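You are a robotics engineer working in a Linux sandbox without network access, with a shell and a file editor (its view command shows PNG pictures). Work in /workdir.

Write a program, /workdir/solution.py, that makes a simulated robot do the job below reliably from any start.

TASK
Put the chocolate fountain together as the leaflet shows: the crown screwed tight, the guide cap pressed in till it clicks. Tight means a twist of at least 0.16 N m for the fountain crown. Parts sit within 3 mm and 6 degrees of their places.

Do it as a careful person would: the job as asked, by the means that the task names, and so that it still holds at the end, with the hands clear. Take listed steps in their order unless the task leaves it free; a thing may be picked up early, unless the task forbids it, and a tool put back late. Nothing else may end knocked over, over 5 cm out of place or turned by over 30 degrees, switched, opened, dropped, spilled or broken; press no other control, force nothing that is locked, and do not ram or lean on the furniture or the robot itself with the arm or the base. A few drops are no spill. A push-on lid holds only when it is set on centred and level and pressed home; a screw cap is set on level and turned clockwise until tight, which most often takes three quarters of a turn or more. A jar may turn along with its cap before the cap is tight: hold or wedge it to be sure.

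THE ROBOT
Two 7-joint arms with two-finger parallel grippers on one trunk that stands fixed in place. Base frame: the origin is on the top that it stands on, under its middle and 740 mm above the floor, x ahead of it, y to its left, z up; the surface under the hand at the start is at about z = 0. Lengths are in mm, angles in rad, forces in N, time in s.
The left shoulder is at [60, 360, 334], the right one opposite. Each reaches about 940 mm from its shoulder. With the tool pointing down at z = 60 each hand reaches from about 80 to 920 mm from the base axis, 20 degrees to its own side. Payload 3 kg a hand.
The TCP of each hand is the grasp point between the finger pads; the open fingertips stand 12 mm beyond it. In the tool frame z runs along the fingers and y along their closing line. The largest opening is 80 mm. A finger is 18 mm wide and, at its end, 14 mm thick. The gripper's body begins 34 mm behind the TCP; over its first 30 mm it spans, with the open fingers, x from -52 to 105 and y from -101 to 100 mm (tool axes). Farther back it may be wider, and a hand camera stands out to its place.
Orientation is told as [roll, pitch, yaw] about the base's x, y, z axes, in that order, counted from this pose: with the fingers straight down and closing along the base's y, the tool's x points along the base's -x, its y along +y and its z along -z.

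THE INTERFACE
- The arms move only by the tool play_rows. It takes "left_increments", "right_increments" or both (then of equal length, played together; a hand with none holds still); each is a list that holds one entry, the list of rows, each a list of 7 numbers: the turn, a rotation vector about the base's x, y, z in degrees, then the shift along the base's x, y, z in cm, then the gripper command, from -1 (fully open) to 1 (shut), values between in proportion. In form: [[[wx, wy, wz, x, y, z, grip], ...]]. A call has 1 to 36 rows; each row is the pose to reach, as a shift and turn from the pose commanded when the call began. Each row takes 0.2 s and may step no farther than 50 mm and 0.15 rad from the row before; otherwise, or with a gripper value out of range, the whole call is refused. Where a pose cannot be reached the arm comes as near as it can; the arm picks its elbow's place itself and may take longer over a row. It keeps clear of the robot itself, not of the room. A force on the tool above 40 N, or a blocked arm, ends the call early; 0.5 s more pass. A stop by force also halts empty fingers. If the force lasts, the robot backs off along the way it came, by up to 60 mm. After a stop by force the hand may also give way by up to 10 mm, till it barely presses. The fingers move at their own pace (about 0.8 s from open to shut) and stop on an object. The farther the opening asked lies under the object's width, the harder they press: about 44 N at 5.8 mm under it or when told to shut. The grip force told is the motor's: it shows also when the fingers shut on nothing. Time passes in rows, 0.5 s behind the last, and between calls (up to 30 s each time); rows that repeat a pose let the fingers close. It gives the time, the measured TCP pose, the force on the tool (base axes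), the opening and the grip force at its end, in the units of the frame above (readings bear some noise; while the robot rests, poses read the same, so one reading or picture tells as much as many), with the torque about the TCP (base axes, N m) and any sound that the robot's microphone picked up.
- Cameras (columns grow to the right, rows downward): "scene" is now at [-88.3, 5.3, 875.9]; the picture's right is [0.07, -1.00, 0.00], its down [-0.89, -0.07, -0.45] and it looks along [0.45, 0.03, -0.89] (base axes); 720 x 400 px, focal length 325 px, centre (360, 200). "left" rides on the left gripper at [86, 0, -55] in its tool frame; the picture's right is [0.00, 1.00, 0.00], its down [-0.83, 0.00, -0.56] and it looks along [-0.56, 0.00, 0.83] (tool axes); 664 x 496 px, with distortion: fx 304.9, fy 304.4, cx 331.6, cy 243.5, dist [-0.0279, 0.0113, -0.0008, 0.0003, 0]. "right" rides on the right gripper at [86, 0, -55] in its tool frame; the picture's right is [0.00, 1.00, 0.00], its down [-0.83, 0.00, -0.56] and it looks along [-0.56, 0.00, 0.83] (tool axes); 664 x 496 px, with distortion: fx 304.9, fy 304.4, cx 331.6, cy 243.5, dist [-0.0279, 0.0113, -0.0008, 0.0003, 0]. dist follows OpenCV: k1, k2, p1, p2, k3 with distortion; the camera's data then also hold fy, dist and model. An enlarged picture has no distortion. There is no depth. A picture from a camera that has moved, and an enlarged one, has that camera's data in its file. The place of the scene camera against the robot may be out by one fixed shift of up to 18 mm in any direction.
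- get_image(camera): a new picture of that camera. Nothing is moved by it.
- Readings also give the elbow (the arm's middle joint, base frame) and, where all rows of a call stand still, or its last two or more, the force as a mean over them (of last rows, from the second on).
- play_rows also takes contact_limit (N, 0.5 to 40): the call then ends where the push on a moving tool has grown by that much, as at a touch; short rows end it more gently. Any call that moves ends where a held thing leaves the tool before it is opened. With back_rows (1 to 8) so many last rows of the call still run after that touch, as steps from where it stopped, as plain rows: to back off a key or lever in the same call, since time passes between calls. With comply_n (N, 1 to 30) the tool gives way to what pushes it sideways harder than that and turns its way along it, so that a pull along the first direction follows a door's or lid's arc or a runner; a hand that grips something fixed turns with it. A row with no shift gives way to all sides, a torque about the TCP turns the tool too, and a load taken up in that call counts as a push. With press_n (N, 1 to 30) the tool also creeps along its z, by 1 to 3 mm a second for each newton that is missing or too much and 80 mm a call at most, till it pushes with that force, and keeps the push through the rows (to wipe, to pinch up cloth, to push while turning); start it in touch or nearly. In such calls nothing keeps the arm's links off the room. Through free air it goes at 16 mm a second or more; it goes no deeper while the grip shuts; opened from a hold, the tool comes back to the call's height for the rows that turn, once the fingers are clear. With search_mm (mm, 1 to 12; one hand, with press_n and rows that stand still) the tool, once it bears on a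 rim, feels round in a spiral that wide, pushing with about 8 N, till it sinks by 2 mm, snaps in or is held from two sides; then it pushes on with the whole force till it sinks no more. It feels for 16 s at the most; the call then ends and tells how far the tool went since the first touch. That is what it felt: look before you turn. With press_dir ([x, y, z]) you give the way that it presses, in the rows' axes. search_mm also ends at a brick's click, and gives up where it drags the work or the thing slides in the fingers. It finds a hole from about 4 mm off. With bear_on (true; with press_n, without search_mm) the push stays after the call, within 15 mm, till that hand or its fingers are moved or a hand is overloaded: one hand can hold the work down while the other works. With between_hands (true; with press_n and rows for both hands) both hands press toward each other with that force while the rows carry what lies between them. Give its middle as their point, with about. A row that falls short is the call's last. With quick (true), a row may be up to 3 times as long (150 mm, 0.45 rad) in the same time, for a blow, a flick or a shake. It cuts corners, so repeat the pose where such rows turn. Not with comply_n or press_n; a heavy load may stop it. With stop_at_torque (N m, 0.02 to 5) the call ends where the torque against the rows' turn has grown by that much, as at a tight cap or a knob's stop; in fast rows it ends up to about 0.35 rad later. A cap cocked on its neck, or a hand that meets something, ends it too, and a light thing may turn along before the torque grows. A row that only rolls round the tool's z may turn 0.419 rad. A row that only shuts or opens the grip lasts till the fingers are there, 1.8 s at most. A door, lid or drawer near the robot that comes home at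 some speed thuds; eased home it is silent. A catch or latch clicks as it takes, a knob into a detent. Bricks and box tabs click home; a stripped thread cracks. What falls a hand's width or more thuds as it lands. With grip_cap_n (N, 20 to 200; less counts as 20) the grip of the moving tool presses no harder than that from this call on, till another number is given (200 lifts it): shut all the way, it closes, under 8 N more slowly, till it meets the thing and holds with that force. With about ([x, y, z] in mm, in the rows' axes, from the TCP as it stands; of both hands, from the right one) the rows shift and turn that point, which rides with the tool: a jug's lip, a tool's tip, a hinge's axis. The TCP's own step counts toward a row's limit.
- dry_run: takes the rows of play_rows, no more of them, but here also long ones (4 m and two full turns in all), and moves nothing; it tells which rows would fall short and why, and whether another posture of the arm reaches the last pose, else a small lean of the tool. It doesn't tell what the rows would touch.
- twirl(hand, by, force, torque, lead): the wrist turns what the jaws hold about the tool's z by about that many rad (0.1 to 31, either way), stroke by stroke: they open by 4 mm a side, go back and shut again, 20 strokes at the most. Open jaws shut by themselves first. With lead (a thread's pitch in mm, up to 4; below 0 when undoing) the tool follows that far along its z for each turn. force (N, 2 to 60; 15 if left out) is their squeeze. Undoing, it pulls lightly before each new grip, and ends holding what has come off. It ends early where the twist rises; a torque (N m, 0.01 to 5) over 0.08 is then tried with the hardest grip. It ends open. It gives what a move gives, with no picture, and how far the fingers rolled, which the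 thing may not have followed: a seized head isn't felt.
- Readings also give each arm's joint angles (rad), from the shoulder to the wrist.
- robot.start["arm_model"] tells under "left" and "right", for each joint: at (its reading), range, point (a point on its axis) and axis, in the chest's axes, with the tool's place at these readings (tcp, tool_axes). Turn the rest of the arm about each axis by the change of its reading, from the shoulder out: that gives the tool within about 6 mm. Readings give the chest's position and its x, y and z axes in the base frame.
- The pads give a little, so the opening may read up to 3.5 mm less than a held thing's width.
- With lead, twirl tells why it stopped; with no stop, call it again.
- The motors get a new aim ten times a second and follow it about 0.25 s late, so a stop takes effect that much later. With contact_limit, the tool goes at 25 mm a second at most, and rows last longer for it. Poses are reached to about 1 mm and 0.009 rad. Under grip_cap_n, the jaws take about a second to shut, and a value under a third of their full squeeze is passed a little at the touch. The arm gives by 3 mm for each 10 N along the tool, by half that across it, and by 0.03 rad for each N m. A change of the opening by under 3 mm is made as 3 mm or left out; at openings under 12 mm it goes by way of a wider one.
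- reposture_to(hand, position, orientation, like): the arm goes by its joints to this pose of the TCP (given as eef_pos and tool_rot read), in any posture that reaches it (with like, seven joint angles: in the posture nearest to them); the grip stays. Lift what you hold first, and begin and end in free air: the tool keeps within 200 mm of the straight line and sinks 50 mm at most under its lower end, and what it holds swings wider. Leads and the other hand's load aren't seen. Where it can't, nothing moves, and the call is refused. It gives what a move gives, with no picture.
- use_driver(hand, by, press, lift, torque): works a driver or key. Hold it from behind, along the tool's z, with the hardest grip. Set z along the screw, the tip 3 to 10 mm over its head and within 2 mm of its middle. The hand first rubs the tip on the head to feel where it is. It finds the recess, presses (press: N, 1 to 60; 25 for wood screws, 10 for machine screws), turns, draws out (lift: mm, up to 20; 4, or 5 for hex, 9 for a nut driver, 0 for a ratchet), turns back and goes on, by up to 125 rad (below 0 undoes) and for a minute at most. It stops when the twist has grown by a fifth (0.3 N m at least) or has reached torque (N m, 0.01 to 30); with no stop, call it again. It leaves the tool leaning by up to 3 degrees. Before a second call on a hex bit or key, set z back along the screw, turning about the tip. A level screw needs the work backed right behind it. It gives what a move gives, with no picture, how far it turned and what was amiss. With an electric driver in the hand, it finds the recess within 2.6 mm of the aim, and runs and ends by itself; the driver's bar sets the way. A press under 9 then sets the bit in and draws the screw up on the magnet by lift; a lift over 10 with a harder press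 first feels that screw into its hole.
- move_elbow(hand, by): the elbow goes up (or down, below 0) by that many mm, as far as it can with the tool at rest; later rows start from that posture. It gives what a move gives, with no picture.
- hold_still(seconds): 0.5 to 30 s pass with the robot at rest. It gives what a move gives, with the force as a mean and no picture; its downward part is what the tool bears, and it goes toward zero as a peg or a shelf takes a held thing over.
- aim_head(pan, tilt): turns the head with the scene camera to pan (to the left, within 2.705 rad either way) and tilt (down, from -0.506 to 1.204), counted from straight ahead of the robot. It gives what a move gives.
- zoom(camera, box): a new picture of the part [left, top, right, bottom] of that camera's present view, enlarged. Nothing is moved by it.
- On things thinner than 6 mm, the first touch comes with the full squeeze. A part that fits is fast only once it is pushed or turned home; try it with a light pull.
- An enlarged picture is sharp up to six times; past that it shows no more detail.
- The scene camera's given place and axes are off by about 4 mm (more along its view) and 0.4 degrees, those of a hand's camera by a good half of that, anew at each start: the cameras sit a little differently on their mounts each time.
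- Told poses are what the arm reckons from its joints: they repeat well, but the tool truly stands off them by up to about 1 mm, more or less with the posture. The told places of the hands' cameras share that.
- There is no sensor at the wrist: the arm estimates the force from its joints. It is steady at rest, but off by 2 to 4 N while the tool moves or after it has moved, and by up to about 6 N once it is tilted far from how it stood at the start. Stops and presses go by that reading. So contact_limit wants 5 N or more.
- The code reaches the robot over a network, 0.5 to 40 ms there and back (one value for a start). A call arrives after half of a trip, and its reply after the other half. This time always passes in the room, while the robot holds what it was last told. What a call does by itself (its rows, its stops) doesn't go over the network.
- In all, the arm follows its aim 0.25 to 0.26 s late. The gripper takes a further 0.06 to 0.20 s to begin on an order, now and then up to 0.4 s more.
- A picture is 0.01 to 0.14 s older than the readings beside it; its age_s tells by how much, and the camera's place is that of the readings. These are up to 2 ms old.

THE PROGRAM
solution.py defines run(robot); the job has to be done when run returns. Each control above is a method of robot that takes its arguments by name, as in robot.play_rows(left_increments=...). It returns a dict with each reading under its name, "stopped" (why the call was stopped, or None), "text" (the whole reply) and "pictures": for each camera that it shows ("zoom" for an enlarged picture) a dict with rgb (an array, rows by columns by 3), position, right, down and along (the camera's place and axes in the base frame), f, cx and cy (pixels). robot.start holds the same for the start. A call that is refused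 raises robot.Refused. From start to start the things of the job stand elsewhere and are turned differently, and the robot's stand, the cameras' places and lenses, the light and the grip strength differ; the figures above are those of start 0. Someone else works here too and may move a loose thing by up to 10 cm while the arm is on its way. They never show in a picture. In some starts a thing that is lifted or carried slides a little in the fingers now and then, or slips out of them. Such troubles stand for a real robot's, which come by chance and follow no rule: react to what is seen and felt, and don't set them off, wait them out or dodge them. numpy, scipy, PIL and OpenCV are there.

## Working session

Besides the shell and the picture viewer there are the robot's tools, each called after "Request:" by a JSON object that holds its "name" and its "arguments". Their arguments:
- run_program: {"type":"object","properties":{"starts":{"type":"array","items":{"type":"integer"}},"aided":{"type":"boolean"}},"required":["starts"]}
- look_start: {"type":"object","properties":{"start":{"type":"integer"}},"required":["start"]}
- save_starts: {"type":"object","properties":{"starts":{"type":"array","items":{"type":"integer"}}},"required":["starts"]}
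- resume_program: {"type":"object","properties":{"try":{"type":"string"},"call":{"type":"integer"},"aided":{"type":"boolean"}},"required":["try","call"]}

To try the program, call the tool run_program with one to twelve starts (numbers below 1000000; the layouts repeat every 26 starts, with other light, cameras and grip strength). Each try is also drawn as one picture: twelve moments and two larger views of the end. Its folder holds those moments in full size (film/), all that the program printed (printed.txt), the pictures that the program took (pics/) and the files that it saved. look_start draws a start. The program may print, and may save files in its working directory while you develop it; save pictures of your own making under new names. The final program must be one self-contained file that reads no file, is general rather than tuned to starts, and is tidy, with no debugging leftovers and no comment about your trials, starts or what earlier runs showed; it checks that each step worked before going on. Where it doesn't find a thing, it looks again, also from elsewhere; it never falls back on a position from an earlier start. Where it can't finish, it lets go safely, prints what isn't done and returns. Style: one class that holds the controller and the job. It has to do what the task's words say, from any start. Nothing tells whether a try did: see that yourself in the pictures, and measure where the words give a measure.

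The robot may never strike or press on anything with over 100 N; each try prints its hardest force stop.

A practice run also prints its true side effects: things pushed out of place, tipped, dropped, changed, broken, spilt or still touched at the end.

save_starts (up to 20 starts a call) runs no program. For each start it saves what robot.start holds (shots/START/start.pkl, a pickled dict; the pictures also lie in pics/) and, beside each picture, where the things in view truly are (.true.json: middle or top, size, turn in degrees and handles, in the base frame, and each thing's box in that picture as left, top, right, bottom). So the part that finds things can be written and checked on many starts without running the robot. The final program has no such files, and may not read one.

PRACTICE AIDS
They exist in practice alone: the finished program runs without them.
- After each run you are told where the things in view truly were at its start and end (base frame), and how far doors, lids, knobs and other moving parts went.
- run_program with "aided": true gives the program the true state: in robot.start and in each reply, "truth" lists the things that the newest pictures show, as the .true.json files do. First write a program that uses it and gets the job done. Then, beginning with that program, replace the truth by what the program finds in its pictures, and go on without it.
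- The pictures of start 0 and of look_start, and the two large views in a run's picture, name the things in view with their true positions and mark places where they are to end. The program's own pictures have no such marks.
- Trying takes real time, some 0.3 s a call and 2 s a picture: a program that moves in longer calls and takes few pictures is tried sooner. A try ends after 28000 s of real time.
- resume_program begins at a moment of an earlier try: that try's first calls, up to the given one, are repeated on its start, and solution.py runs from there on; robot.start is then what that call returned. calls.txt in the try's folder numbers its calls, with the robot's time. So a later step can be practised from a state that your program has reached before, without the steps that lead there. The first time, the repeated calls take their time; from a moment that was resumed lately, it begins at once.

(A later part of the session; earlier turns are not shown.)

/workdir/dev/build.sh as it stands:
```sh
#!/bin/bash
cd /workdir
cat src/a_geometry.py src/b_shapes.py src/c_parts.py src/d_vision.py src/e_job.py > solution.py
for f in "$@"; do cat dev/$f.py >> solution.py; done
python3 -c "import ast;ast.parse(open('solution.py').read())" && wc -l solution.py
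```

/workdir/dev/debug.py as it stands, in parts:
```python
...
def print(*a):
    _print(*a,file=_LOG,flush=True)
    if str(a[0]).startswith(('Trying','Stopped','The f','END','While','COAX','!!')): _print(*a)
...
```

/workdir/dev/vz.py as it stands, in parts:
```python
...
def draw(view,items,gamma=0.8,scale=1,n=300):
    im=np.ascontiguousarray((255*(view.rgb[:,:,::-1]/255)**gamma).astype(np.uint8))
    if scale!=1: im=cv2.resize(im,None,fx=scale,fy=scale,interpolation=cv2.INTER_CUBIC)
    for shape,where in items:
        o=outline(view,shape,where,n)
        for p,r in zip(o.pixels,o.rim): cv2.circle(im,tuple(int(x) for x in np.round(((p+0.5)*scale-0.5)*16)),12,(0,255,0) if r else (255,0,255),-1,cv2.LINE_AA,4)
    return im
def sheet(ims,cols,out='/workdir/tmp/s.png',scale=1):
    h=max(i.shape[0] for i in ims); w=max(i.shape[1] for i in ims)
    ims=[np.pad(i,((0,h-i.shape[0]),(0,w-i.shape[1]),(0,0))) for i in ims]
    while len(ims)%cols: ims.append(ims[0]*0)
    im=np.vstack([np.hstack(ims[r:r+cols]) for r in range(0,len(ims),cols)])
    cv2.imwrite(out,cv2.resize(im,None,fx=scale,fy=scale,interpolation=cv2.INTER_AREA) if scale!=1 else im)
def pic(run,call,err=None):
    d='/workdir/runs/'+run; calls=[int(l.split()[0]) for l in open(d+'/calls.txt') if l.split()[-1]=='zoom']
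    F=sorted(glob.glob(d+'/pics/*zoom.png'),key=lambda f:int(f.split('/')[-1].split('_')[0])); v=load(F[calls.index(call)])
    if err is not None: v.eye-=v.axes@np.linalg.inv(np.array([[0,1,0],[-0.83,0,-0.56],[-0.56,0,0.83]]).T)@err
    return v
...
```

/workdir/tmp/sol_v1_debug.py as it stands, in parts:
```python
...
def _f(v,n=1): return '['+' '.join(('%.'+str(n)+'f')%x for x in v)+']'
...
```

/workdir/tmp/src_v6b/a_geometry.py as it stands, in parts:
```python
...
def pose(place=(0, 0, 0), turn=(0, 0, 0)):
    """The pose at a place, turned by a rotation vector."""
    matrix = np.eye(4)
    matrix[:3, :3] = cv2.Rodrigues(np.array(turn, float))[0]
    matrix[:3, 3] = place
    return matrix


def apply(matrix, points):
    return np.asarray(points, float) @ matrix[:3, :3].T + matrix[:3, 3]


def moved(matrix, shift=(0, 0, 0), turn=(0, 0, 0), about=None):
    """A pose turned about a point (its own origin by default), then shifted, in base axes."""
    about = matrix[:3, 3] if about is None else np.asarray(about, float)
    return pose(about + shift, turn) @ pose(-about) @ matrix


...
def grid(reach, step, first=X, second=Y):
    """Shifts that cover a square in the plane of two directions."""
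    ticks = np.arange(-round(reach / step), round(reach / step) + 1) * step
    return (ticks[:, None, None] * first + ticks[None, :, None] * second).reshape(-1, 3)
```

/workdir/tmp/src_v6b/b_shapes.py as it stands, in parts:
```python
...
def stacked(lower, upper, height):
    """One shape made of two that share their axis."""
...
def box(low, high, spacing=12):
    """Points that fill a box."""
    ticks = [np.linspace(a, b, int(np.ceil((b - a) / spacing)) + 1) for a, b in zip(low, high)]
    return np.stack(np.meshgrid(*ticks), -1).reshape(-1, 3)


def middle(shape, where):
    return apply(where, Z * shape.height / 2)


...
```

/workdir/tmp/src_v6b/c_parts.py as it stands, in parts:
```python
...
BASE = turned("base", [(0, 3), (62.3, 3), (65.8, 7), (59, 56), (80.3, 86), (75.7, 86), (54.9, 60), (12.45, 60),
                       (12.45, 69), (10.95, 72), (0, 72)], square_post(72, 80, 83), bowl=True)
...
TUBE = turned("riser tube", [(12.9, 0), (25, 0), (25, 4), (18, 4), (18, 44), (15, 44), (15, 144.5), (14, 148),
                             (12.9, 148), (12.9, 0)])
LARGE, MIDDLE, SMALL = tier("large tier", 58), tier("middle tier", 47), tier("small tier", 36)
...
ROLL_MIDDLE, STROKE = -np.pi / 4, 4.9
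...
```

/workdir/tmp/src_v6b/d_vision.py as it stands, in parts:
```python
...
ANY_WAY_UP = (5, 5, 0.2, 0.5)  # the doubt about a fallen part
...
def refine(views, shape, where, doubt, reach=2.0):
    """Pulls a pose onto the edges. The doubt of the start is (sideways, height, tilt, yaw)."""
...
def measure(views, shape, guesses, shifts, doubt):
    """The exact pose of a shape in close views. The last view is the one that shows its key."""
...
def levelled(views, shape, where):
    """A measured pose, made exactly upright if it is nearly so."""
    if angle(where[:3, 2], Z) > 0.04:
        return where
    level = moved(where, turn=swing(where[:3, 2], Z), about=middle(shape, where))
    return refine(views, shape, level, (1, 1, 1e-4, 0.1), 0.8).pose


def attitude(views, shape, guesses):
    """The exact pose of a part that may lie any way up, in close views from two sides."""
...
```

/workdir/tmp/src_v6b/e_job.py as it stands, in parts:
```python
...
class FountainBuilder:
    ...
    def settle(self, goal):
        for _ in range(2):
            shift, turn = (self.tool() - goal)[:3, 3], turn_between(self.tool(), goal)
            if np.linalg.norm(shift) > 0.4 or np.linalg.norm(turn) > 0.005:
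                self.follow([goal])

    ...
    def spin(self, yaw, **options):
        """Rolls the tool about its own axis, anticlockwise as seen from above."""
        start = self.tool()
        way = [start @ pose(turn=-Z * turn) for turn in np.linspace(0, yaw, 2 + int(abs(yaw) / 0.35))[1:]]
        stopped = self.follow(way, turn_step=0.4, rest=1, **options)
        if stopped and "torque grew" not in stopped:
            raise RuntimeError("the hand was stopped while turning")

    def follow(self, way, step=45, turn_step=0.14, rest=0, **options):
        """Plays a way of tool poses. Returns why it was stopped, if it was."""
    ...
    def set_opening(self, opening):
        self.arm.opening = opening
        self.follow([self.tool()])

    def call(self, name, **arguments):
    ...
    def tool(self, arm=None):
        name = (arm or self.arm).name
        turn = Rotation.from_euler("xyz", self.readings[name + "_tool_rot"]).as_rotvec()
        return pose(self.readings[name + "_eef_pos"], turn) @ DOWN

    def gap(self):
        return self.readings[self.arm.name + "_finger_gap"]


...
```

View /workdir/tmp/s.png

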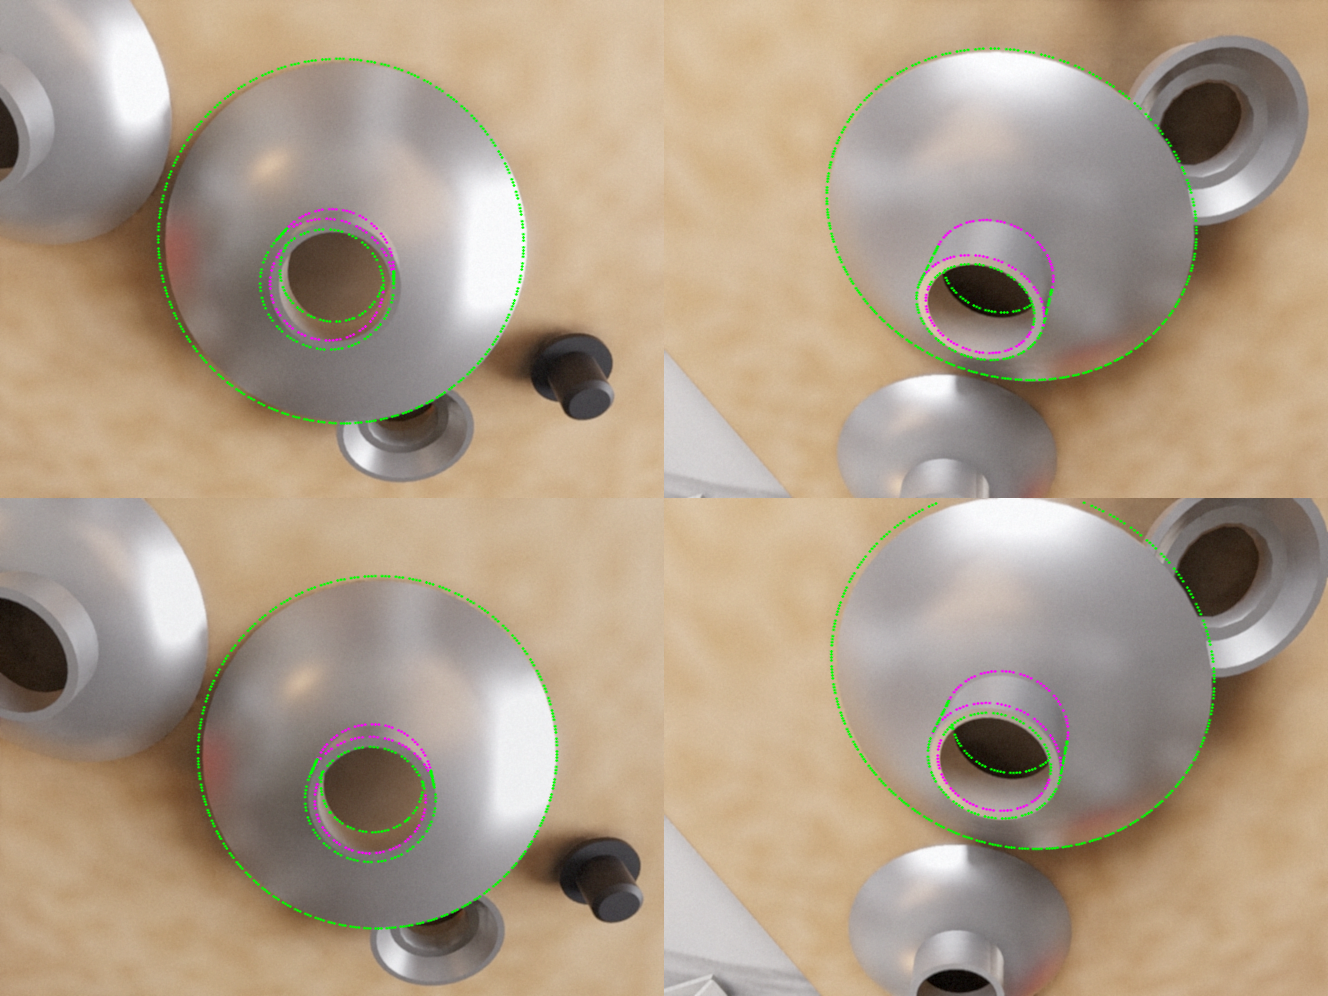

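```bash
cd /workdir; export OMP_NUM_THREADS=1; cat > tmp/cal.py <<'EOF'
exec(open('/workdir/dev/vz.py').read())
MOUNT=np.array([[0,1,0],[-0.83,0,-0.56],[-0.56,0,0.83]]).T
def lens_error(run,calls,shape,place):
    rates=[];places=[]
    for c in calls:
        v=pic(run,c); f=measure([v],shape,[pose((*place,z)) for z in (7,12,17)],grid(25,1.5),(3,3,0.1,0.2)); p=levelled([v],shape,f.pose)
        rates.append(np.hstack([np.eye(3)[:,:2],v.axes@np.linalg.inv(MOUNT)])); places.append(p[:3,3]-12*Z); print(c,round(f.match,2),p[:3,3].round(1))
    s,m=np.linalg.lstsq(np.vstack(rates),np.hstack(places),rcond=None)[:2]; print('cal',s.round(2),m); return s[2:]
EOF
cat > tmp/l216.py <<'EOF'
exec(open('/workdir/tmp/cal.py').read())
run='037_start216'
err=lens_error(run,(83,85,87),BASE,(474,-49))
G=[pose((493,225,z),np.array([a,b,0])) @ pose(-Z*17.5) for a in np.arange(-.4,.41,.1) for b in np.arange(-.4,.41,.1) for z in (35,43,50)]
for pair in ((102,104),(262,264),(285,287),(303,305)):
    views=[pic(run,c,err) for c in pair]
    fit=attitude(views,LARGE,G)
    print(pair,round(fit.match,2),middle(LARGE,fit.pose).round(1),fit.pose[:3,2].round(2))
    for v in views:
        f=refine([v],LARGE,fit.pose,ANY_WAY_UP); print('  single',round(f.match,2),middle(LARGE,f.pose).round(1),f.pose[:3,2].round(2))
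EOF
python3 tmp/l216.py; for s in 219 211 230 212; do echo $s; tail -n 125 runs/037_start$s/calls.txt | awk '{d=$2-p; p=$2; printf "%s:%s%.0f ", $1, ($4=="zoom"?"Z":""), d}'; echo; done
```

```text
83 0.75 [477.1 -48.6   9.5]
85 0.71 [476.3 -51.4   9. ]
87 0.77 [473.5 -50.1   9.2]
cal [475.37 -49.45  -1.89   0.78   2.75] [0.17345919]
(102, 104) 0.86 [493.  224.2  43.5] [-0.24 -0.04  0.97]
  single 0.89 [493.1 224.3  43.1] [-0.24 -0.04  0.97]
  single 0.86 [493.  223.9  43.4] [-0.24 -0.04  0.97]
(262, 264) 0.87 [492.7 224.8  42.9] [-0.24 -0.04  0.97]
  single 0.88 [492.9 224.8  42.7] [-0.24 -0.04  0.97]
  single 0.87 [492.6 224.8  42.8] [-0.24 -0.04  0.97]
(285, 287) 0.5 [487.8 205.8  58.8] [-0.23 -0.03  0.97]
  single 0.0 [487.8 205.8  58.8] [-0.23 -0.03  0.97]
  single 0.52 [487.4 204.1  60.1] [-0.23 -0.03  0.97]
(303, 305) 0.54 [503.4 208.2  58.8] [-0.26 -0.02  0.97]
  single 0.0 [503.4 208.2  58.8] [-0.26 -0.02  0.97]
  single 0.62 [502.4 209.2  57.3] [-0.25 -0.02  0.97]
219
190:352 191:1 192:1 193:2 194:4 195:1 196:4 197:1 198:1 199:2 200:4 201:1 202:1 203:3 204:Z0 205:6 206:Z0 207:3 208:Z0 209:2 210:2 211:2 212:2 213:4 214:Z0 215:Z0 216:1 217:1 218:1 219:2 220:1 221:1 222:1 223:1 224:2 225:Z0 226:2 227:1 228:2 229:1 230:2 231:4 232:1 233:4 234:1 235:1 236:2 237:4 238:1 239:4 240:1 241:1 242:2 243:4 244:1 245:4 246:1 247:1 248:2 249:4 250:1 251:4 252:1 253:1 254:2 255:4 256:1 257:4 258:1 259:1 260:2 261:4 262:1 263:4 264:1 265:1 266:2 267:4 268:1 269:3 270:1 271:1 272:2 273:1 274:2 275:1 276:2 277:1 278:1 279:2 280:1 281:2 282:1 283:1 284:2 285:Z0 286:4 287:Z0 288:3 289:Z0 290:2 291:1 292:1 293:2 294:4 295:Z0 296:Z0 297:1 298:1 299:2 300:1 301:1 302:1 303:1 304:2 305:Z0 306:2 307:1 308:1 309:1 310:2 311:1 312:2 313:Z0 314:6 
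211
226:415 227:1 228:1 229:1 230:1 231:2 232:Z0 233:2 234:1 235:2 236:1 237:2 238:4 239:1 240:4 241:1 242:1 243:2 244:4 245:1 246:4 247:1 248:1 249:2 250:4 251:1 252:4 253:1 254:1 255:2 256:4 257:1 258:4 259:1 260:1 261:2 262:4 263:1 264:1 265:1 266:3 267:Z0 268:2 269:1 270:3 271:1 272:1 273:2 274:4 275:1 276:1 277:1 278:3 279:Z0 280:2 281:1 282:3 283:1 284:1 285:2 286:4 287:1 288:4 289:1 290:1 291:2 292:4 293:1 294:4 295:1 296:1 297:2 298:4 299:1 300:3 301:1 302:1 303:2 304:1 305:2 306:1 307:2 308:1 309:2 310:1 311:1 312:1 313:1 314:2 315:Z0 316:5 317:6 318:Z0 319:4 320:Z0 321:4 322:Z0 323:7 324:Z0 325:3 326:Z0 327:2 328:1 329:1 330:2 331:4 332:Z0 333:Z0 334:1 335:2 336:1 337:1 338:1 339:1 340:2 341:Z0 342:2 343:1 344:2 345:1 346:2 347:1 348:2 349:Z0 350:5 
230
216:421 217:2 218:2 219:2 220:3 221:Z0 222:Z0 223:2 224:1 225:1 226:2 227:1 228:1 229:1 230:1 231:2 232:Z0 233:2 234:1 235:2 236:1 237:1 238:2 239:4 240:1 241:4 242:1 243:1 244:2 245:4 246:1 247:4 248:1 249:1 250:2 251:4 252:1 253:4 254:1 255:1 256:2 257:4 258:1 259:4 260:1 261:1 262:2 263:4 264:1 265:4 266:1 267:1 268:2 269:4 270:1 271:1 272:1 273:3 274:Z0 275:2 276:1 277:3 278:1 279:1 280:2 281:4 282:1 283:4 284:1 285:1 286:2 287:4 288:1 289:4 290:1 291:1 292:2 293:4 294:1 295:3 296:1 297:1 298:2 299:1 300:2 301:1 302:2 303:1 304:2 305:1 306:1 307:1 308:1 309:2 310:Z0 311:4 312:Z0 313:3 314:Z0 315:2 316:1 317:1 318:2 319:4 320:Z0 321:Z0 322:1 323:1 324:1 325:2 326:1 327:1 328:1 329:1 330:2 331:Z0 332:2 333:1 334:2 335:1 336:2 337:1 338:2 339:Z0 340:6 
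212
202:384 203:1 204:2 205:4 206:1 207:1 208:3 209:Z0 210:2 211:1 212:3 213:1 214:1 215:2 216:4 217:1 218:4 219:1 220:1 221:2 222:4 223:1 224:1 225:3 226:Z0 227:5 228:4 229:Z0 230:3 231:Z0 232:2 233:2 234:2 235:2 236:3 237:Z0 238:Z0 239:4 240:1 241:1 242:2 243:1 244:1 245:1 246:1 247:2 248:Z0 249:2 250:1 251:2 252:1 253:1 254:2 255:4 256:1 257:4 258:1 259:1 260:2 261:4 262:1 263:4 264:1 265:1 266:2 267:4 268:1 269:4 270:1 271:2 272:4 273:1 274:4 275:1 276:1 277:2 278:4 279:1 280:3 281:1 282:1 283:2 284:1 285:2 286:1 287:2 288:1 289:1 290:2 291:1 292:1 293:1 294:1 295:2 296:Z0 297:3 298:Z0 299:3 300:Z0 301:2 302:1 303:1 304:2 305:4 306:Z0 307:Z0 308:1 309:1 310:1 311:2 312:1 313:1 314:1 315:2 316:Z0 317:2 318:1 319:2 320:1 321:2 322:2 323:1 324:2 325:Z0 326:5 
```

View /workdir/runs/037_start219/film.png

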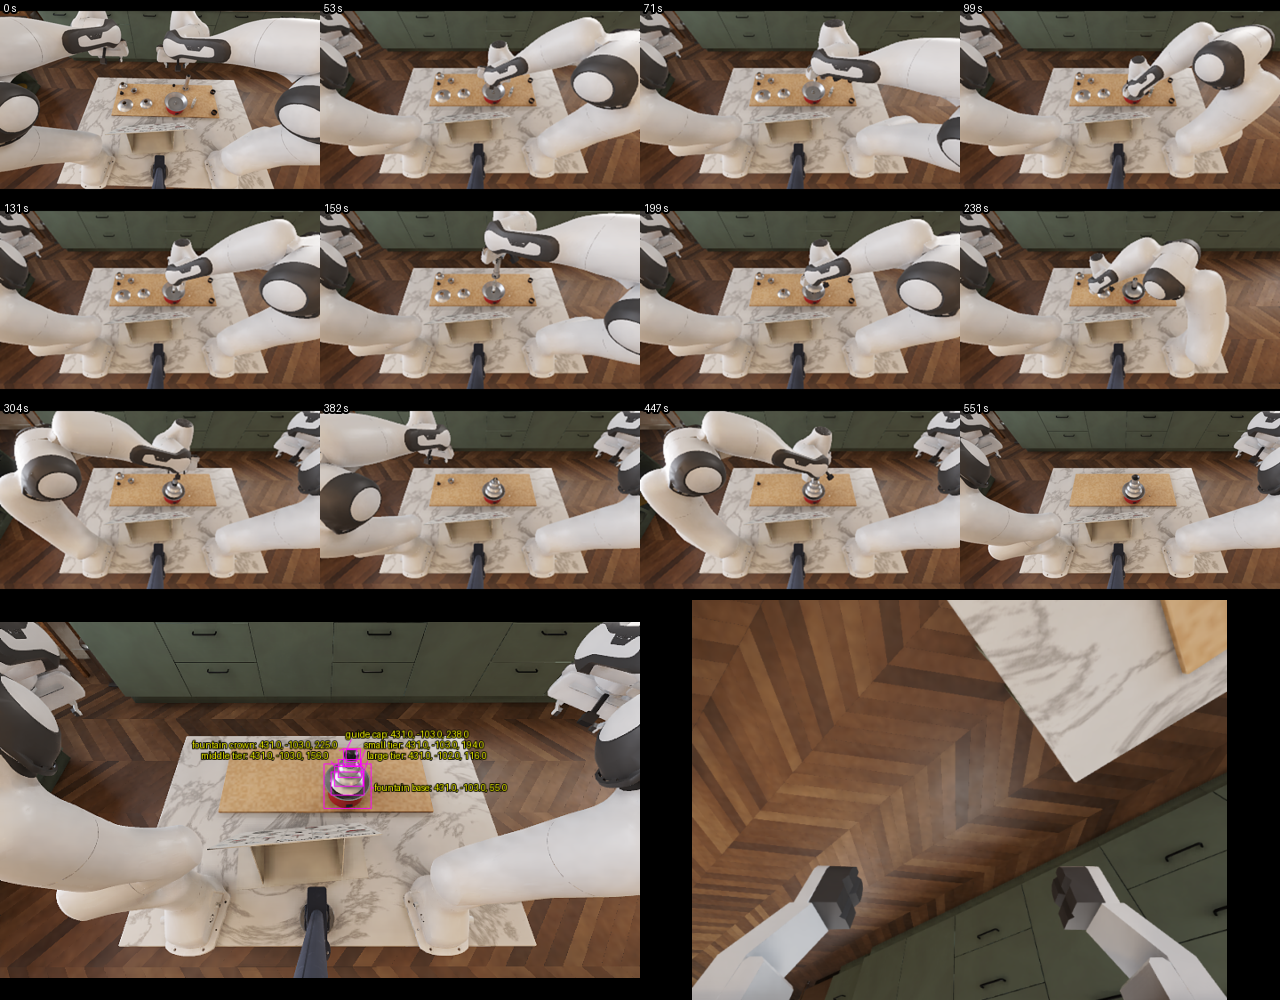

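```bash
cd /workdir; grep -l "slid off" runs/03[3-7]*/printed.txt; grep -h "^seat.*small" runs/03[456]*/log.txt | cut -c1-150; grep -A40 "^release.*" runs/035_start121/log.txt | grep -E "wring|press_n" | tail -24 | cut -c1-190
```

```text
runs/037_start211/printed.txt
runs/037_start230/printed.txt
seat 1.7 #214 t369 small tier [447.2 -23.4 176.7] tilt 0.5 yaw 7.2 m[0.80]  ERR [0.2 -0.2 -0.8] tilt 0.0
seat 0.0 #231 t399 small tier [446.7 -23.8 175.0] tilt 0.5 yaw 7.2 m[0.83]  ERR [-0.2 0.3 0.5] tilt 0.0
seat 4.0 #244 t411 small tier [502.5 -28.4 179.0] tilt 0.3 yaw -25.3 m[0.76]  ERR [-0.4 -0.5 -0.5] tilt 0.0
seat 0.3 #261 t440 small tier [503.1 -29.3 175.3] tilt 0.0 yaw -25.3 m[0.82]  ERR [-1.0 -0.2 0.8] tilt 0.0
seat -0.5 #194 t362 small tier [506.9 -8.4 174.5] tilt 0.4 yaw 17.9 m[0.76]  ERR [1.0 0.5 0.0] tilt 0.0
seat 4.9 #242 t431 small tier [401.6 -18.9 179.9] tilt 0.3 yaw -2.9 m[0.83]  ERR [1.7 -0.9 0.4] tilt 1.0
seat 0.7 #259 t461 small tier [401.9 -18.4 175.7] tilt 0.0 yaw -2.9 m[0.88]  ERR [1.9 -1.4 1.2] tilt 0.0
seat 4.0 #247 t471 small tier [475.9 -58.9 179.4] tilt 0.5 yaw 2.1 m[0.84]  ERR [-0.0 0.1 -0.1] tilt 1.0
seat -0.2 #264 t501 small tier [476.8 -58.9 175.2] tilt 0.2 yaw 2.1 m[0.85]  ERR [-0.2 0.1 0.7] tilt 0.0
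seat 0.5 #206 t359 small tier [653.2 -266.8 171.5] tilt 5.8 yaw -25.2 m[0.82]  ERR [-0.0 0.1 -0.1] tilt 6.0
seat 2.1 #219 t375 small tier [490.6 -16.0 177.1] tilt 0.7 yaw -19.5 m[0.80]  ERR [0.7 -0.2 -0.4] tilt 0.0
seat -0.1 #238 t405 small tier [490.7 -15.1 174.9] tilt 0.4 yaw -19.5 m[0.84]  ERR [0.6 0.9 0.4] tilt 0.0
seat 4.5 #207 t403 small tier [457.0 -81.2 179.5] tilt 0.2 yaw -3.4 m[0.81]  ERR [0.0 -0.2 -0.0] tilt 0.0
seat 1.7 #224 t434 small tier [456.1 -81.8 176.7] tilt 0.4 yaw -3.4 m[0.80]  ERR [-0.9 -0.9 -0.8] tilt 1.0
seat 0.0 #241 t464 small tier [456.6 -81.3 175.0] tilt 0.1 yaw -3.4 m[0.86]  ERR [-0.4 -0.3 0.5] tilt 0.0
seat 1.9 #204 t378 small tier [630.0 121.4 176.9] tilt 0.4 yaw 4.1 m[0.79]  ERR [0.0 -0.5 -0.6] tilt 0.0
seat 0.3 #221 t407 small tier [629.2 121.5 175.3] tilt 0.3 yaw 4.1 m[0.85]  ERR [0.2 -0.5 0.8] tilt 0.0
seat 2.0 #231 t404 small tier [494.5 -30.8 177.0] tilt 0.3 yaw -24.0 m[0.74]  ERR [-0.4 -0.8 -0.5] tilt 0.0
seat -0.3 #248 t434 small tier [495.0 -31.3 174.7] tilt 0.3 yaw -24.0 m[0.74]  ERR [-0.1 -0.3 0.2] tilt 0.0
seat 1.8 #180 t311 small tier [434.8 -7.7 177.1] tilt 0.2 yaw -8.7 m[0.83]  ERR [-0.2 0.3 -0.4] tilt 0.0
seat -0.1 #197 t340 small tier [434.8 -7.0 175.2] tilt 0.2 yaw -8.7 m[0.81]  ERR [-0.2 -0.1 0.7] tilt 0.0
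seat 4.0 #185 t330 small tier [440.8 -30.1 179.1] tilt 1.2 yaw -15.7 m[0.82]  ERR [-0.0 -0.8 0.6] tilt 1.0
seat 0.4 #202 t360 small tier [440.1 -30.5 175.6] tilt 1.3 yaw -15.6 m[0.62]  ERR [0.2 -0.2 -1.9] tilt 1.0
seat 3.6 #289 t552 small tier [493.1 39.5 178.6] tilt 1.3 yaw -28.7 m[0.87]  ERR [-0.3 1.4 0.1] tilt 2.0
seat -1.7 #306 t581 small tier [493.2 39.3 173.3] tilt 1.2 yaw -28.7 m[0.70]  ERR [-0.9 1.0 -1.2] tilt 0.0
   #226 {'press_n': 9} pos [490.5, -17.1, 201.9] F [-0.7, 1.0, 6.7] T [0.02, 0.08, -0.07] gap 44.6  []
   wring [180.1 44.0 9.0] {} -> [177.9 4.9]
   #232 {'press_n': 9} pos [490.9, -16.4, 201.9] F [1.6, 0.9, 10.0] T [0.05, 0.29, -0.22] gap 44.6  []
   wring [177.9 44.0 9.0] {} -> [177.9 4.9]
   #274 {'press_n': 11} pos [491.2, -16.8, 253.9] F [-1.2, -2.1, 10.8] T [-0.09, 0.23, -0.13] gap 36.5  []
   wring [230.6 36.0 11.0] {} -> [229.9 4.9]
   #280 {'press_n': 11} pos [490.4, -16.0, 252.0] F [-2.2, 1.6, 9.7] T [0.02, 0.28, -0.13] gap 36.4  []
   wring [229.9 36.0 11.0] {} -> [228.0 4.9]
   #286 {'press_n': 11} pos [490.5, -16.1, 250.5] F [-1.4, 2.5, 10.2] T [0.19, -0.14, -0.2] gap 36.0  []
   wring [228.0 36.0 11.0] {} -> [226.5 4.9]
   #291 {'press_n': 11} pos [490.5, -16.0, 249.3] F [-1.9, 0.3, 10.3] T [0.15, 0.03, 0.07] gap 36.0  []
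   wring [226.5 36.0 11.0] {} -> [225.3 4.9]
   #297 {'press_n': 11} pos [491.4, -16.7, 249.0] F [-2.8, -0.2, 12.2] T [0.17, 0.02, -0.14] gap 36.5  []
   wring [225.3 36.0 11.0] {} -> [225.0 4.9]
   wring [225.0 36.0 30.0 1.5] {} -> [224.8 1.5]
   #311 {'press_n': 30, 'stop_at_torque': 0.256} pos [491.2, -16.4, 248.9] F [-0.8, 1.1, 4.4] T [-0.1, 0.04, 0.0] gap 36.0 stopped in row 3 (left hand): the torque grew by the amount asked; 
   wring [224.8 36.0 30.0 1.5] {'stop_at_torque': 0.256} -> [224.9 0.6]
   #341 {'press_n': 18} pos [491.0, -16.8, 263.9] F [-1.6, 1.9, 18.1] T [0.12, 0.15, -0.17] gap 0.0  ['heard: snap']
```

```bash
cd /workdir; export OMP_NUM_THREADS=1; python3 - <<'EOF'
exec(open('dev/vz.py').read())
ims=[]
for run,sel in (('037_start211',(232,267,279,315)),('037_start230',(232,274,310,331)),('037_start219',(204,214,225,285))):
  for c in sel:
    v=pic(run,c); im=cv2.resize(draw(v,[]),(498,372),interpolation=cv2.INTER_AREA); cv2.putText(im,run[-3:]+' '+str(c),(4,20),0,0.7,(0,255,255),2); ims.append(im)
sheet(ims,4)
EOF
```

```text
(no output)
```

View /workdir/tmp/s.png

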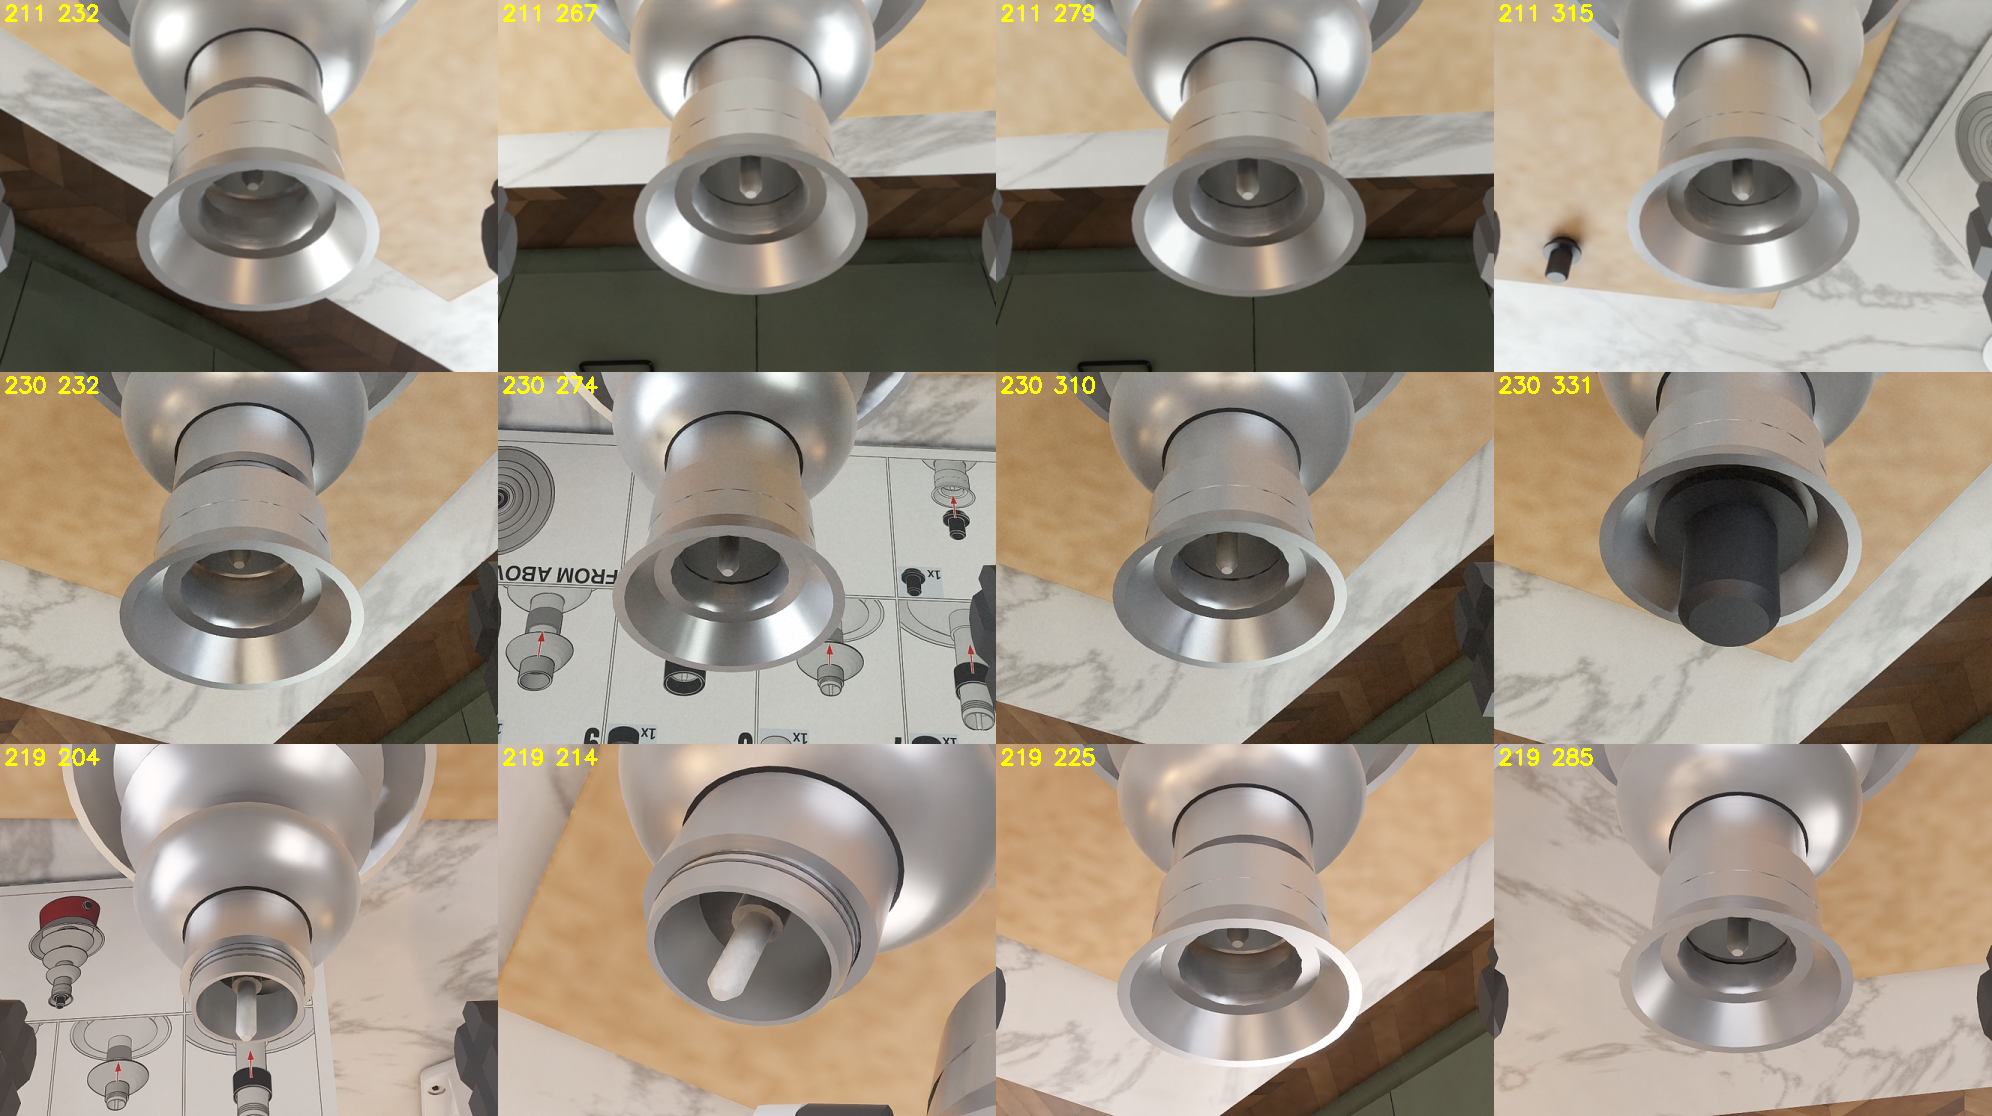

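```bash
cd /workdir; export OMP_NUM_THREADS=1; cat > tmp/seat.py <<'EOF'
exec(open('/workdir/tmp/cal.py').read())
import re,pickle,os
def cases():
    out=[]
    for f in sorted(glob.glob('/workdir/runs/03[3456]_*/log.txt')):
        run=f.split('/')[-2]; errs={}; arm=None; base=None
        for l in open(f):
            if l.startswith('lens error'): errs[l.split()[2]]=np.array(l.split('[')[1].split(']')[0].split(),float)
            if l.startswith('grasp'): arm=l.split()[1]
            m=re.match(r'top #\d+ t\d+ base \[(.*?)\] tilt (\S+)',l)
            if m: base=np.array(m.group(1).split(),float); tilt=float(m.group(2))
            m=re.match(r'seat (\S+) #(\d+) t\d+ small tier \[(.*?)\].*m\[(.*?)\]  ERR \[(.*?)\]',l)
            if m and tilt<2:
                p=np.array(m.group(3).split(),float); e=np.array(m.group(5).split(),float); z=p[2]-e[2]
                out.append(Record(run=run,call=int(m.group(2)),view=pic(run,int(m.group(2)),errs.get(arm)),base=base,true=2.3*round((z-174.7)/2.3),was=float(m.group(1))))
    out.append(Record(run='037_start219',call=204,view=pic('037_start219',204,np.zeros(3)),base=np.array([431,-103,12.]),true=2.3,was=0))
    return out
if __name__=='__main__':
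  for c in cases():
    v=c.view; F=pose(c.base); v.solids=[(STACK[7],F)]
    f=measure([v],SMALL,[F@pose(Z*163)],np.arange(-3,14,0.7)[:,None]*Z,(0.5,2,0.01,0.1))
    v.solids=[(SMALL,f.pose)]
    top=apply(f.pose,Z*35); g=measure([v],TUBE,[pose(top-Z*(198-60))],np.arange(-8,3,0.3)[:,None]*Z,(0.1,3,1e-4,0.1))
    d=top[2]-g.pose[2,3]-138
    v.solids=[]; ms=[]
    for k in (0,2.3,4.6):
        sh=stacked(TUBE,SMALL,103+k); h=measure([v],sh,[F@pose(Z*60)],box((-2,-2,-2),(2,2,2),1),(1,1,0.01,0.1)); ms.append(h.match)
    print(c.run,c.call,'true',c.true,'was',c.was,'abs %.1f m%.2f'%(f.pose[2,3]-c.base[2]-163,f.match),'diff %.1f m%.2f'%(d,g.match),(g.pose[:2,3]-top[:2]).round(1),np.round(ms,2),np.argmax(ms)*2.3==c.true)
EOF
python3 tmp/seat.py; sed -n '/at the end/p' runs/035_start130/printed.txt | cut -c1-600
```

```text
034_start106 214 true 2.3 was 1.7 abs 2.1 m0.80 diff 2.3 m0.47 [-0.1  0.1] [0.53 0.7  0.53] True
034_start106 231 true 0.0 was 0.0 abs 0.1 m0.84 diff -0.4 m0.37 [-0.   0.1] [0.6  0.47 0.48] True
034_start110 244 true 4.6 was 4.0 abs 4.1 m0.77 diff 4.2 m0.46 [-0.1 -0.2] [0.33 0.43 0.6 ] True
034_start110 261 true 0.0 was 0.3 abs 0.3 m0.83 diff 0.3 m0.52 [0.  0.1] [0.67 0.56 0.35] True
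034_start116 194 true 0.0 was -0.5 abs -0.1 m0.84 diff 0.3 m0.46 [0.2 0.1] [0.61 0.46 0.47] True
034_start118 242 true 4.6 was 4.9 abs 5.3 m0.83 diff 4.2 m0.52 [ 0. -0.] [0.5  0.56 0.66] True
034_start118 259 true 0.0 was 0.7 abs 0.7 m0.88 diff -0.0 m0.52 [-0.  -0.1] [0.7  0.5  0.56] True
035_start107 247 true 4.6 was 4.0 abs 4.0 m0.83 diff 4.9 m0.58 [-0. -0.] [0.49 0.57 0.69] True
035_start107 264 true 0.0 was -0.2 abs -0.2 m0.85 diff 0.5 m0.63 [-0.   0.1] [0.72 0.57 0.51] True
035_start121 219 true 2.3 was 2.1 abs 2.2 m0.80 diff 2.2 m0.57 [-0.1 -0.2] [0.54 0.7  0.53] True
035_start121 238 true 0.0 was -0.1 abs -0.1 m0.83 diff -0.3 m0.53 [ 0.1 -0.2] [0.66 0.54 0.48] True
035_start122 207 true 4.6 was 4.5 abs 4.5 m0.81 diff 4.8 m0.48 [-0. -0.] [0.43 0.55 0.64] True
035_start122 224 true 2.3 was 1.7 abs 2.0 m0.87 diff 1.7 m0.54 [0.  0.2] [0.6  0.67 0.45] True
035_start122 241 true 0.0 was 0.0 abs -0.0 m0.85 diff -0.2 m0.43 [-0.   0.1] [0.64 0.42 0.36] True
035_start123 204 true 2.3 was 1.9 abs 2.0 m0.80 diff 2.5 m0.34 [ 0. -0.] [0.51 0.6  0.55] True
035_start123 221 true 0.0 was 0.3 abs 0.3 m0.83 diff -0.3 m0.58 [0.  0.1] [0.72 0.53 0.35] True
035_start124 231 true 2.3 was 2.0 abs 2.0 m0.73 diff 2.0 m0.30 [-0.1 -0.1] [0.48 0.53 0.49] True
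035_start124 248 true 0.0 was -0.3 abs -0.3 m0.74 diff 0.2 m0.50 [-0.   0.2] [0.59 0.5  0.43] True
035_start125 180 true 2.3 was 1.8 abs 1.9 m0.83 diff 1.8 m0.56 [ 0.1 -0.1] [0.59 0.71 0.59] True
035_start125 197 true 0.0 was -0.1 abs -0.1 m0.81 diff -0.9 m0.33 [0. 0.] [0.65 0.43 0.43] True
035_start130 185 true 4.6 was 4.0 abs 4.0 m0.81 diff 4.3 m0.53 [ 0.1 -0.1] [0.43 0.48 0.64] True
035_start130 202 true 2.3 was 0.4 abs 2.0 m0.86 diff 1.7 m0.46 [-0.   0.1] [0.51 0.63 0.51] True
036_start146 289 true 4.6 was 3.6 abs 3.6 m0.81 diff 3.8 m0.55 [0.1 0.2] [0.43 0.57 0.56] False
036_start146 306 true 0.0 was -1.7 abs -0.3 m0.85 diff -0.2 m0.56 [-0.   0.2] [0.77 0.61 0.47] True
037_start219 204 true 2.3 was 0 abs 4.0 m0.49 diff 3.9 m0.37 [0. 0.] [0.57 0.64 0.52] True
```

```bash
cd /workdir; export OMP_NUM_THREADS=1; awk '$4=="zoom"{printf "%s(%d) ",$1,$2}' runs/037_start219/calls.txt | cut -c1-700; echo; grep -hE "wring .*44.0|^seat.*small" runs/03[456]*/log.txt | sed -e 's/small tier.*m\[/m[/' | cut -c1-80 | paste -sd' ' | sed -e 's/   wring \[[0-9.]* 44.0 [0-9.]*\] {} ->//g' -e 's/ 4.9\]/]/g' -e 's/seat/\nseat/g'
```

```text
5(9) 6(19) 7(19) 8(19) 10(52) 12(58) 14(63) 16(71) 18(74) 20(78) 22(81) 28(91) 29(93) 37(103) 39(107) 41(111) 42(111) 48(123) 49(124) 50(124) 59(136) 60(136) 62(142) 64(144) 70(154) 71(156) 81(173) 83(176) 85(180) 91(190) 92(192) 101(204) 103(207) 105(211) 111(221) 112(221) 119(231) 121(234) 123(238) 129(248) 130(248) 139(265) 141(268) 143(271) 149(281) 150(281) 159(293) 162(303) 164(308) 166(312) 168(319) 170(322) 176(333) 177(334) 187(346) 204(376) 206(382) 208(384) 214(395) 215(395) 225(406) 285(507) 287(511) 289(514) 295(525) 296(525) 305(534) 313(544) 


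seat 1.7 #214 t369 m[0.80]  ERR [0.2 -0.2 -0.8] tilt 0.0  [178.3]  [177.8] 
seat 0.0 #231 t399 m[0.83]  ERR [-0.2 0.3 0.5] tilt 0.0 
seat 4.0 #244 t411 m[0.76]  ERR [-0.4 -0.5 -0.5] tilt 0.0  [178.5]  [178.2] 
seat 0.3 #261 t440 m[0.82]  ERR [-1.0 -0.2 0.8] tilt 0.0 
seat -0.5 #194 t362 m[0.76]  ERR [1.0 0.5 0.0] tilt 0.0 
seat 4.9 #242 t431 m[0.83]  ERR [1.7 -0.9 0.4] tilt 1.0  [178.2]  [178.4] 
seat 0.7 #259 t461 m[0.88]  ERR [1.9 -1.4 1.2] tilt 0.0 
seat 4.0 #247 t471 m[0.84]  ERR [-0.0 0.1 -0.1] tilt 1.0  [177.9]  [177.4] 
seat -0.2 #264 t501 m[0.85]  ERR [-0.2 0.1 0.7] tilt 0.0 
seat 0.5 #206 t359 m[0.82]  ERR [-0.0 0.1 -0.1] tilt 6.0 
seat 2.1 #219 t375 m[0.80]  ERR [0.7 -0.2 -0.4] tilt 0.0  [177.9]  [177.9] 
seat -0.1 #238 t405 m[0.84]  ERR [0.6 0.9 0.4] tilt 0.0 
seat 4.5 #207 t403 m[0.81]  ERR [0.0 -0.2 -0.0] tilt 0.0  [180.1]  [179.9] 
seat 1.7 #224 t434 m[0.80]  ERR [-0.9 -0.9 -0.8] tilt 1.0  [179.9]  [178.0] 
seat 0.0 #241 t464 m[0.86]  ERR [-0.4 -0.3 0.5] tilt 0.0 
seat 1.9 #204 t378 m[0.79]  ERR [0.0 -0.5 -0.6] tilt 0.0  [180.8]  [178.4] 
seat 0.3 #221 t407 m[0.85]  ERR [0.2 -0.5 0.8] tilt 0.0 
seat 2.0 #231 t404 m[0.74]  ERR [-0.4 -0.8 -0.5] tilt 0.0  [177.9]  [178.2] 
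seat -0.3 #248 t434 m[0.74]  ERR [-0.1 -0.3 0.2] tilt 0.0 
seat 1.8 #180 t311 m[0.83]  ERR [-0.2 0.3 -0.4] tilt 0.0  [179.8]  [177.5] 
seat -0.1 #197 t340 m[0.81]  ERR [-0.2 -0.1 0.7] tilt 0.0 
seat 4.0 #185 t330 m[0.82]  ERR [-0.0 -0.8 0.6] tilt 1.0  [180.1]  [180.2] 
seat 0.4 #202 t360 m[0.62]  ERR [0.2 -0.2 -1.9] tilt 1.0 
seat 3.6 #289 t552 m[0.87]  ERR [-0.3 1.4 0.1] tilt 2.0  [178.6]  [178.3] 
seat -1.7 #306 t581 m[0.70]  ERR [-0.9 1.0 -1.2] tilt 0.0
```

```bash
cd /workdir; cat > dev/x8.py <<'EOF'

# scratch: crown strokes from a resumed moment
class Probe(FountainBuilder):
    def __init__(s,robot):
        s.robot,s.readings,s.lens=robot,dict(robot.start),{}
        s.n=0; s.T={}; s.t0=_time.time(); s.views=[]; s.fits=[]; s.parts=[]; s.held=None
        s.arms=[Record(name=n,side=d,opening=36,lens_error=np.zeros(3),shoulder=np.array([60,360*d,334.])) for n,d in(('left',1),('right',-1))]
        s.arm=min(s.arms,key=lambda a:abs(s.tool(a)[1,3]))
    def tr(s,tag,pic=True):
        h=s.arm.name; T={}
        if pic:
            r=s.call('zoom',camera=h,box=[130,150,534,452]); T={n:t for t in r.get('truth',[]) for n in ('crown','tube','small','base') if n in t['name']}
        R=s.readings
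        _print('%s #%d'%(tag,s.n),_f(R[h+'_eef_pos']),_f(R[h+'_tool_rot'],3),'F',_f(R[h+'_force']),'T',_f(R[h+'_wrist_torque'],2),'gap',s.gap(),R[h+'_grip_force'],' '.join('%s%s y%.0f t%.0f'%(n[:2],_f(t['centre'],0),t['yaw'],t['tilt']) for n,t in T.items()))
    def run(s):
        start=s.tool(); s.tr('start '+s.arm.name)
        for k in range(4):
            s.follow([s.tool()],rest=4,press_n=11); s.tr('pressed',False)
            s.spin(-STROKE,press_n=11); s.tr('spun')
            if s.tool()[2,3]<start[2,3]-9: break
            s.follow([moved(s.tool(),10*Z)]); s.spin(STROKE); s.settle(start); s.tr('back',False)
        s.call('get_image',camera='scene'); s.call('zoom',camera='scene',box=[330,150,450,217]); s.call('get_image',camera=s.arm.name)
def run(robot): Probe(robot).run()
EOF
dev/build.sh debug x8; sed -n 254,266p runs/037_start211/calls.txt | tr '\n' ';'
```

```text
1511 solution.py
254 461.6 s play_rows;255 463.2 s play_rows;256 467.3 s play_rows;257 468.1 s play_rows;258 471.6 s play_rows;259 472.3 s play_rows;260 473.0 s play_rows;261 474.5 s play_rows;262 478.7 s play_rows;263 479.4 s play_rows;264 480.3 s play_rows;265 481.2 s play_rows;266 484.4 s play_rows;
```

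Request:
{"name": "resume_program", "arguments": {"try": "runs/037_start211", "call": 260, "aided": true}}

```text
start 211: the program ran to its end; ended at 479 s after 7 calls; force stops 1, the hardest at 40 N; side effects: fountain auger is still touched; fountain crown is still touched; picture: runs/038_start211/film.png
truly, at the start (base frame, mm): fountain base middle [475.0, -59.0, 55.0], turned -91.0 degrees; drive coupling middle [604.0, -58.0, 25.0], turned -8.0 degrees; white auger middle [444.0, -244.0, 77.0], turned 91.0 degrees; riser tube middle [408.0, -317.0, 86.0], turned 163.0 degrees; large tier middle [437.0, 256.0, 30.0], turned 91.0 degrees; black spacer middle [624.0, -184.0, 22.0], turned -151.0 degrees; middle tier middle [400.0, 124.0, 30.0], turned 85.0 degrees; black spacer middle [442.0, -408.0, 22.0], turned 95.0 degrees; small tier middle [618.0, 96.0, 30.0], turned -71.0 degrees; fountain crown middle [538.0, 217.0, 25.0], turned -11.0 degrees; guide cap middle [536.0, 287.0, 27.0], turned 175.0 degrees; fountain board middle [509.0, -42.0, 12.0], turned 91.0 degrees; fountain leaflet middle [193.0, -37.0, 133.0], turned 86.0 degrees
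truly, at the end (base frame, mm): fountain base middle [476.0, -59.0, 55.0], turned -91.0 degrees; drive coupling middle [477.0, -58.0, 98.0], turned -6.0 degrees; riser tube middle [487.0, -53.0, 149.0], turned 154.0 degrees; large tier middle [482.0, -55.0, 120.0], turned 35.0 degrees; black spacer middle [486.0, -53.0, 147.0], turned -178.0 degrees; middle tier middle [488.0, -52.0, 157.0], turned 31.0 degrees; black spacer middle [492.0, -50.0, 185.0], turned 91.0 degrees; small tier middle [494.0, -49.0, 195.0], turned -119.0 degrees; fountain crown middle [499.0, -47.0, 226.0], turned -44.0 degrees; guide cap middle [536.0, 288.0, 27.0], turned 175.0 degrees; fountain board middle [509.0, -42.0, 12.0], turned 91.0 degrees; fountain leaflet middle [193.0, -37.0, 133.0], turned 86.0 degrees
start right #1 [477.3 -60.1 253.1] [-0.004 0.007 -2.423] F [-1.1 0.1 -0.2] T [0.11 -0.08 0.07] gap 36.0 0.2 ba[476 -59 55] y-91 t0 tu[476 -59 146] y-172 t0 sm[476 -59 192] y-81 t0 cr[476 -59 224] y-8 t0
pressed #2 [478.3 -58.8 249.6] [0.004 0.011 -2.423] F [-2.6 -1.1 12.0] T [-0.07 -0.23 0.10] gap 36.0 0.1 
spun #4 [478.7 -58.6 239.7] [0.016 -0.008 -1.044] F [0.0 0.2 8.9] T [0.18 -0.30 0.00] gap 36.2 0.3 ba[476 -59 55] y-91 t0 tu[487 -53 149] y154 t10 sm[494 -49 195] y-119 t10 cr[499 -47 226] y-44 t10
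```

```bash
cd /workdir; python3 - <<'EOF'
s=open('dev/x8.py').read()
i=s.index('    def run(s):')
s=s[:i]+'''    def run(s):
        start=s.tool(); s.tr('start '+s.arm.name); up=moved(start,8*Z)
        for w in (0,4,8,12):
            s.follow([up]); s.set_opening(w); s.settle(start); s.tr('open %d'%w,False)
            s.follow([s.tool()],rest=8,press_n=11); s.tr('pressed 11')
            s.follow([s.tool()],rest=4,press_n=30); s.tr('pressed 30')
            s.follow([moved(s.tool(),24*Z)],15)
        s.call('get_image',camera=s.arm.name)
def run(robot): Probe(robot).run()
'''
open('dev/x8.py','w').write(s)
EOF
dev/build.sh debug x8
```

```text
1511 solution.py
```

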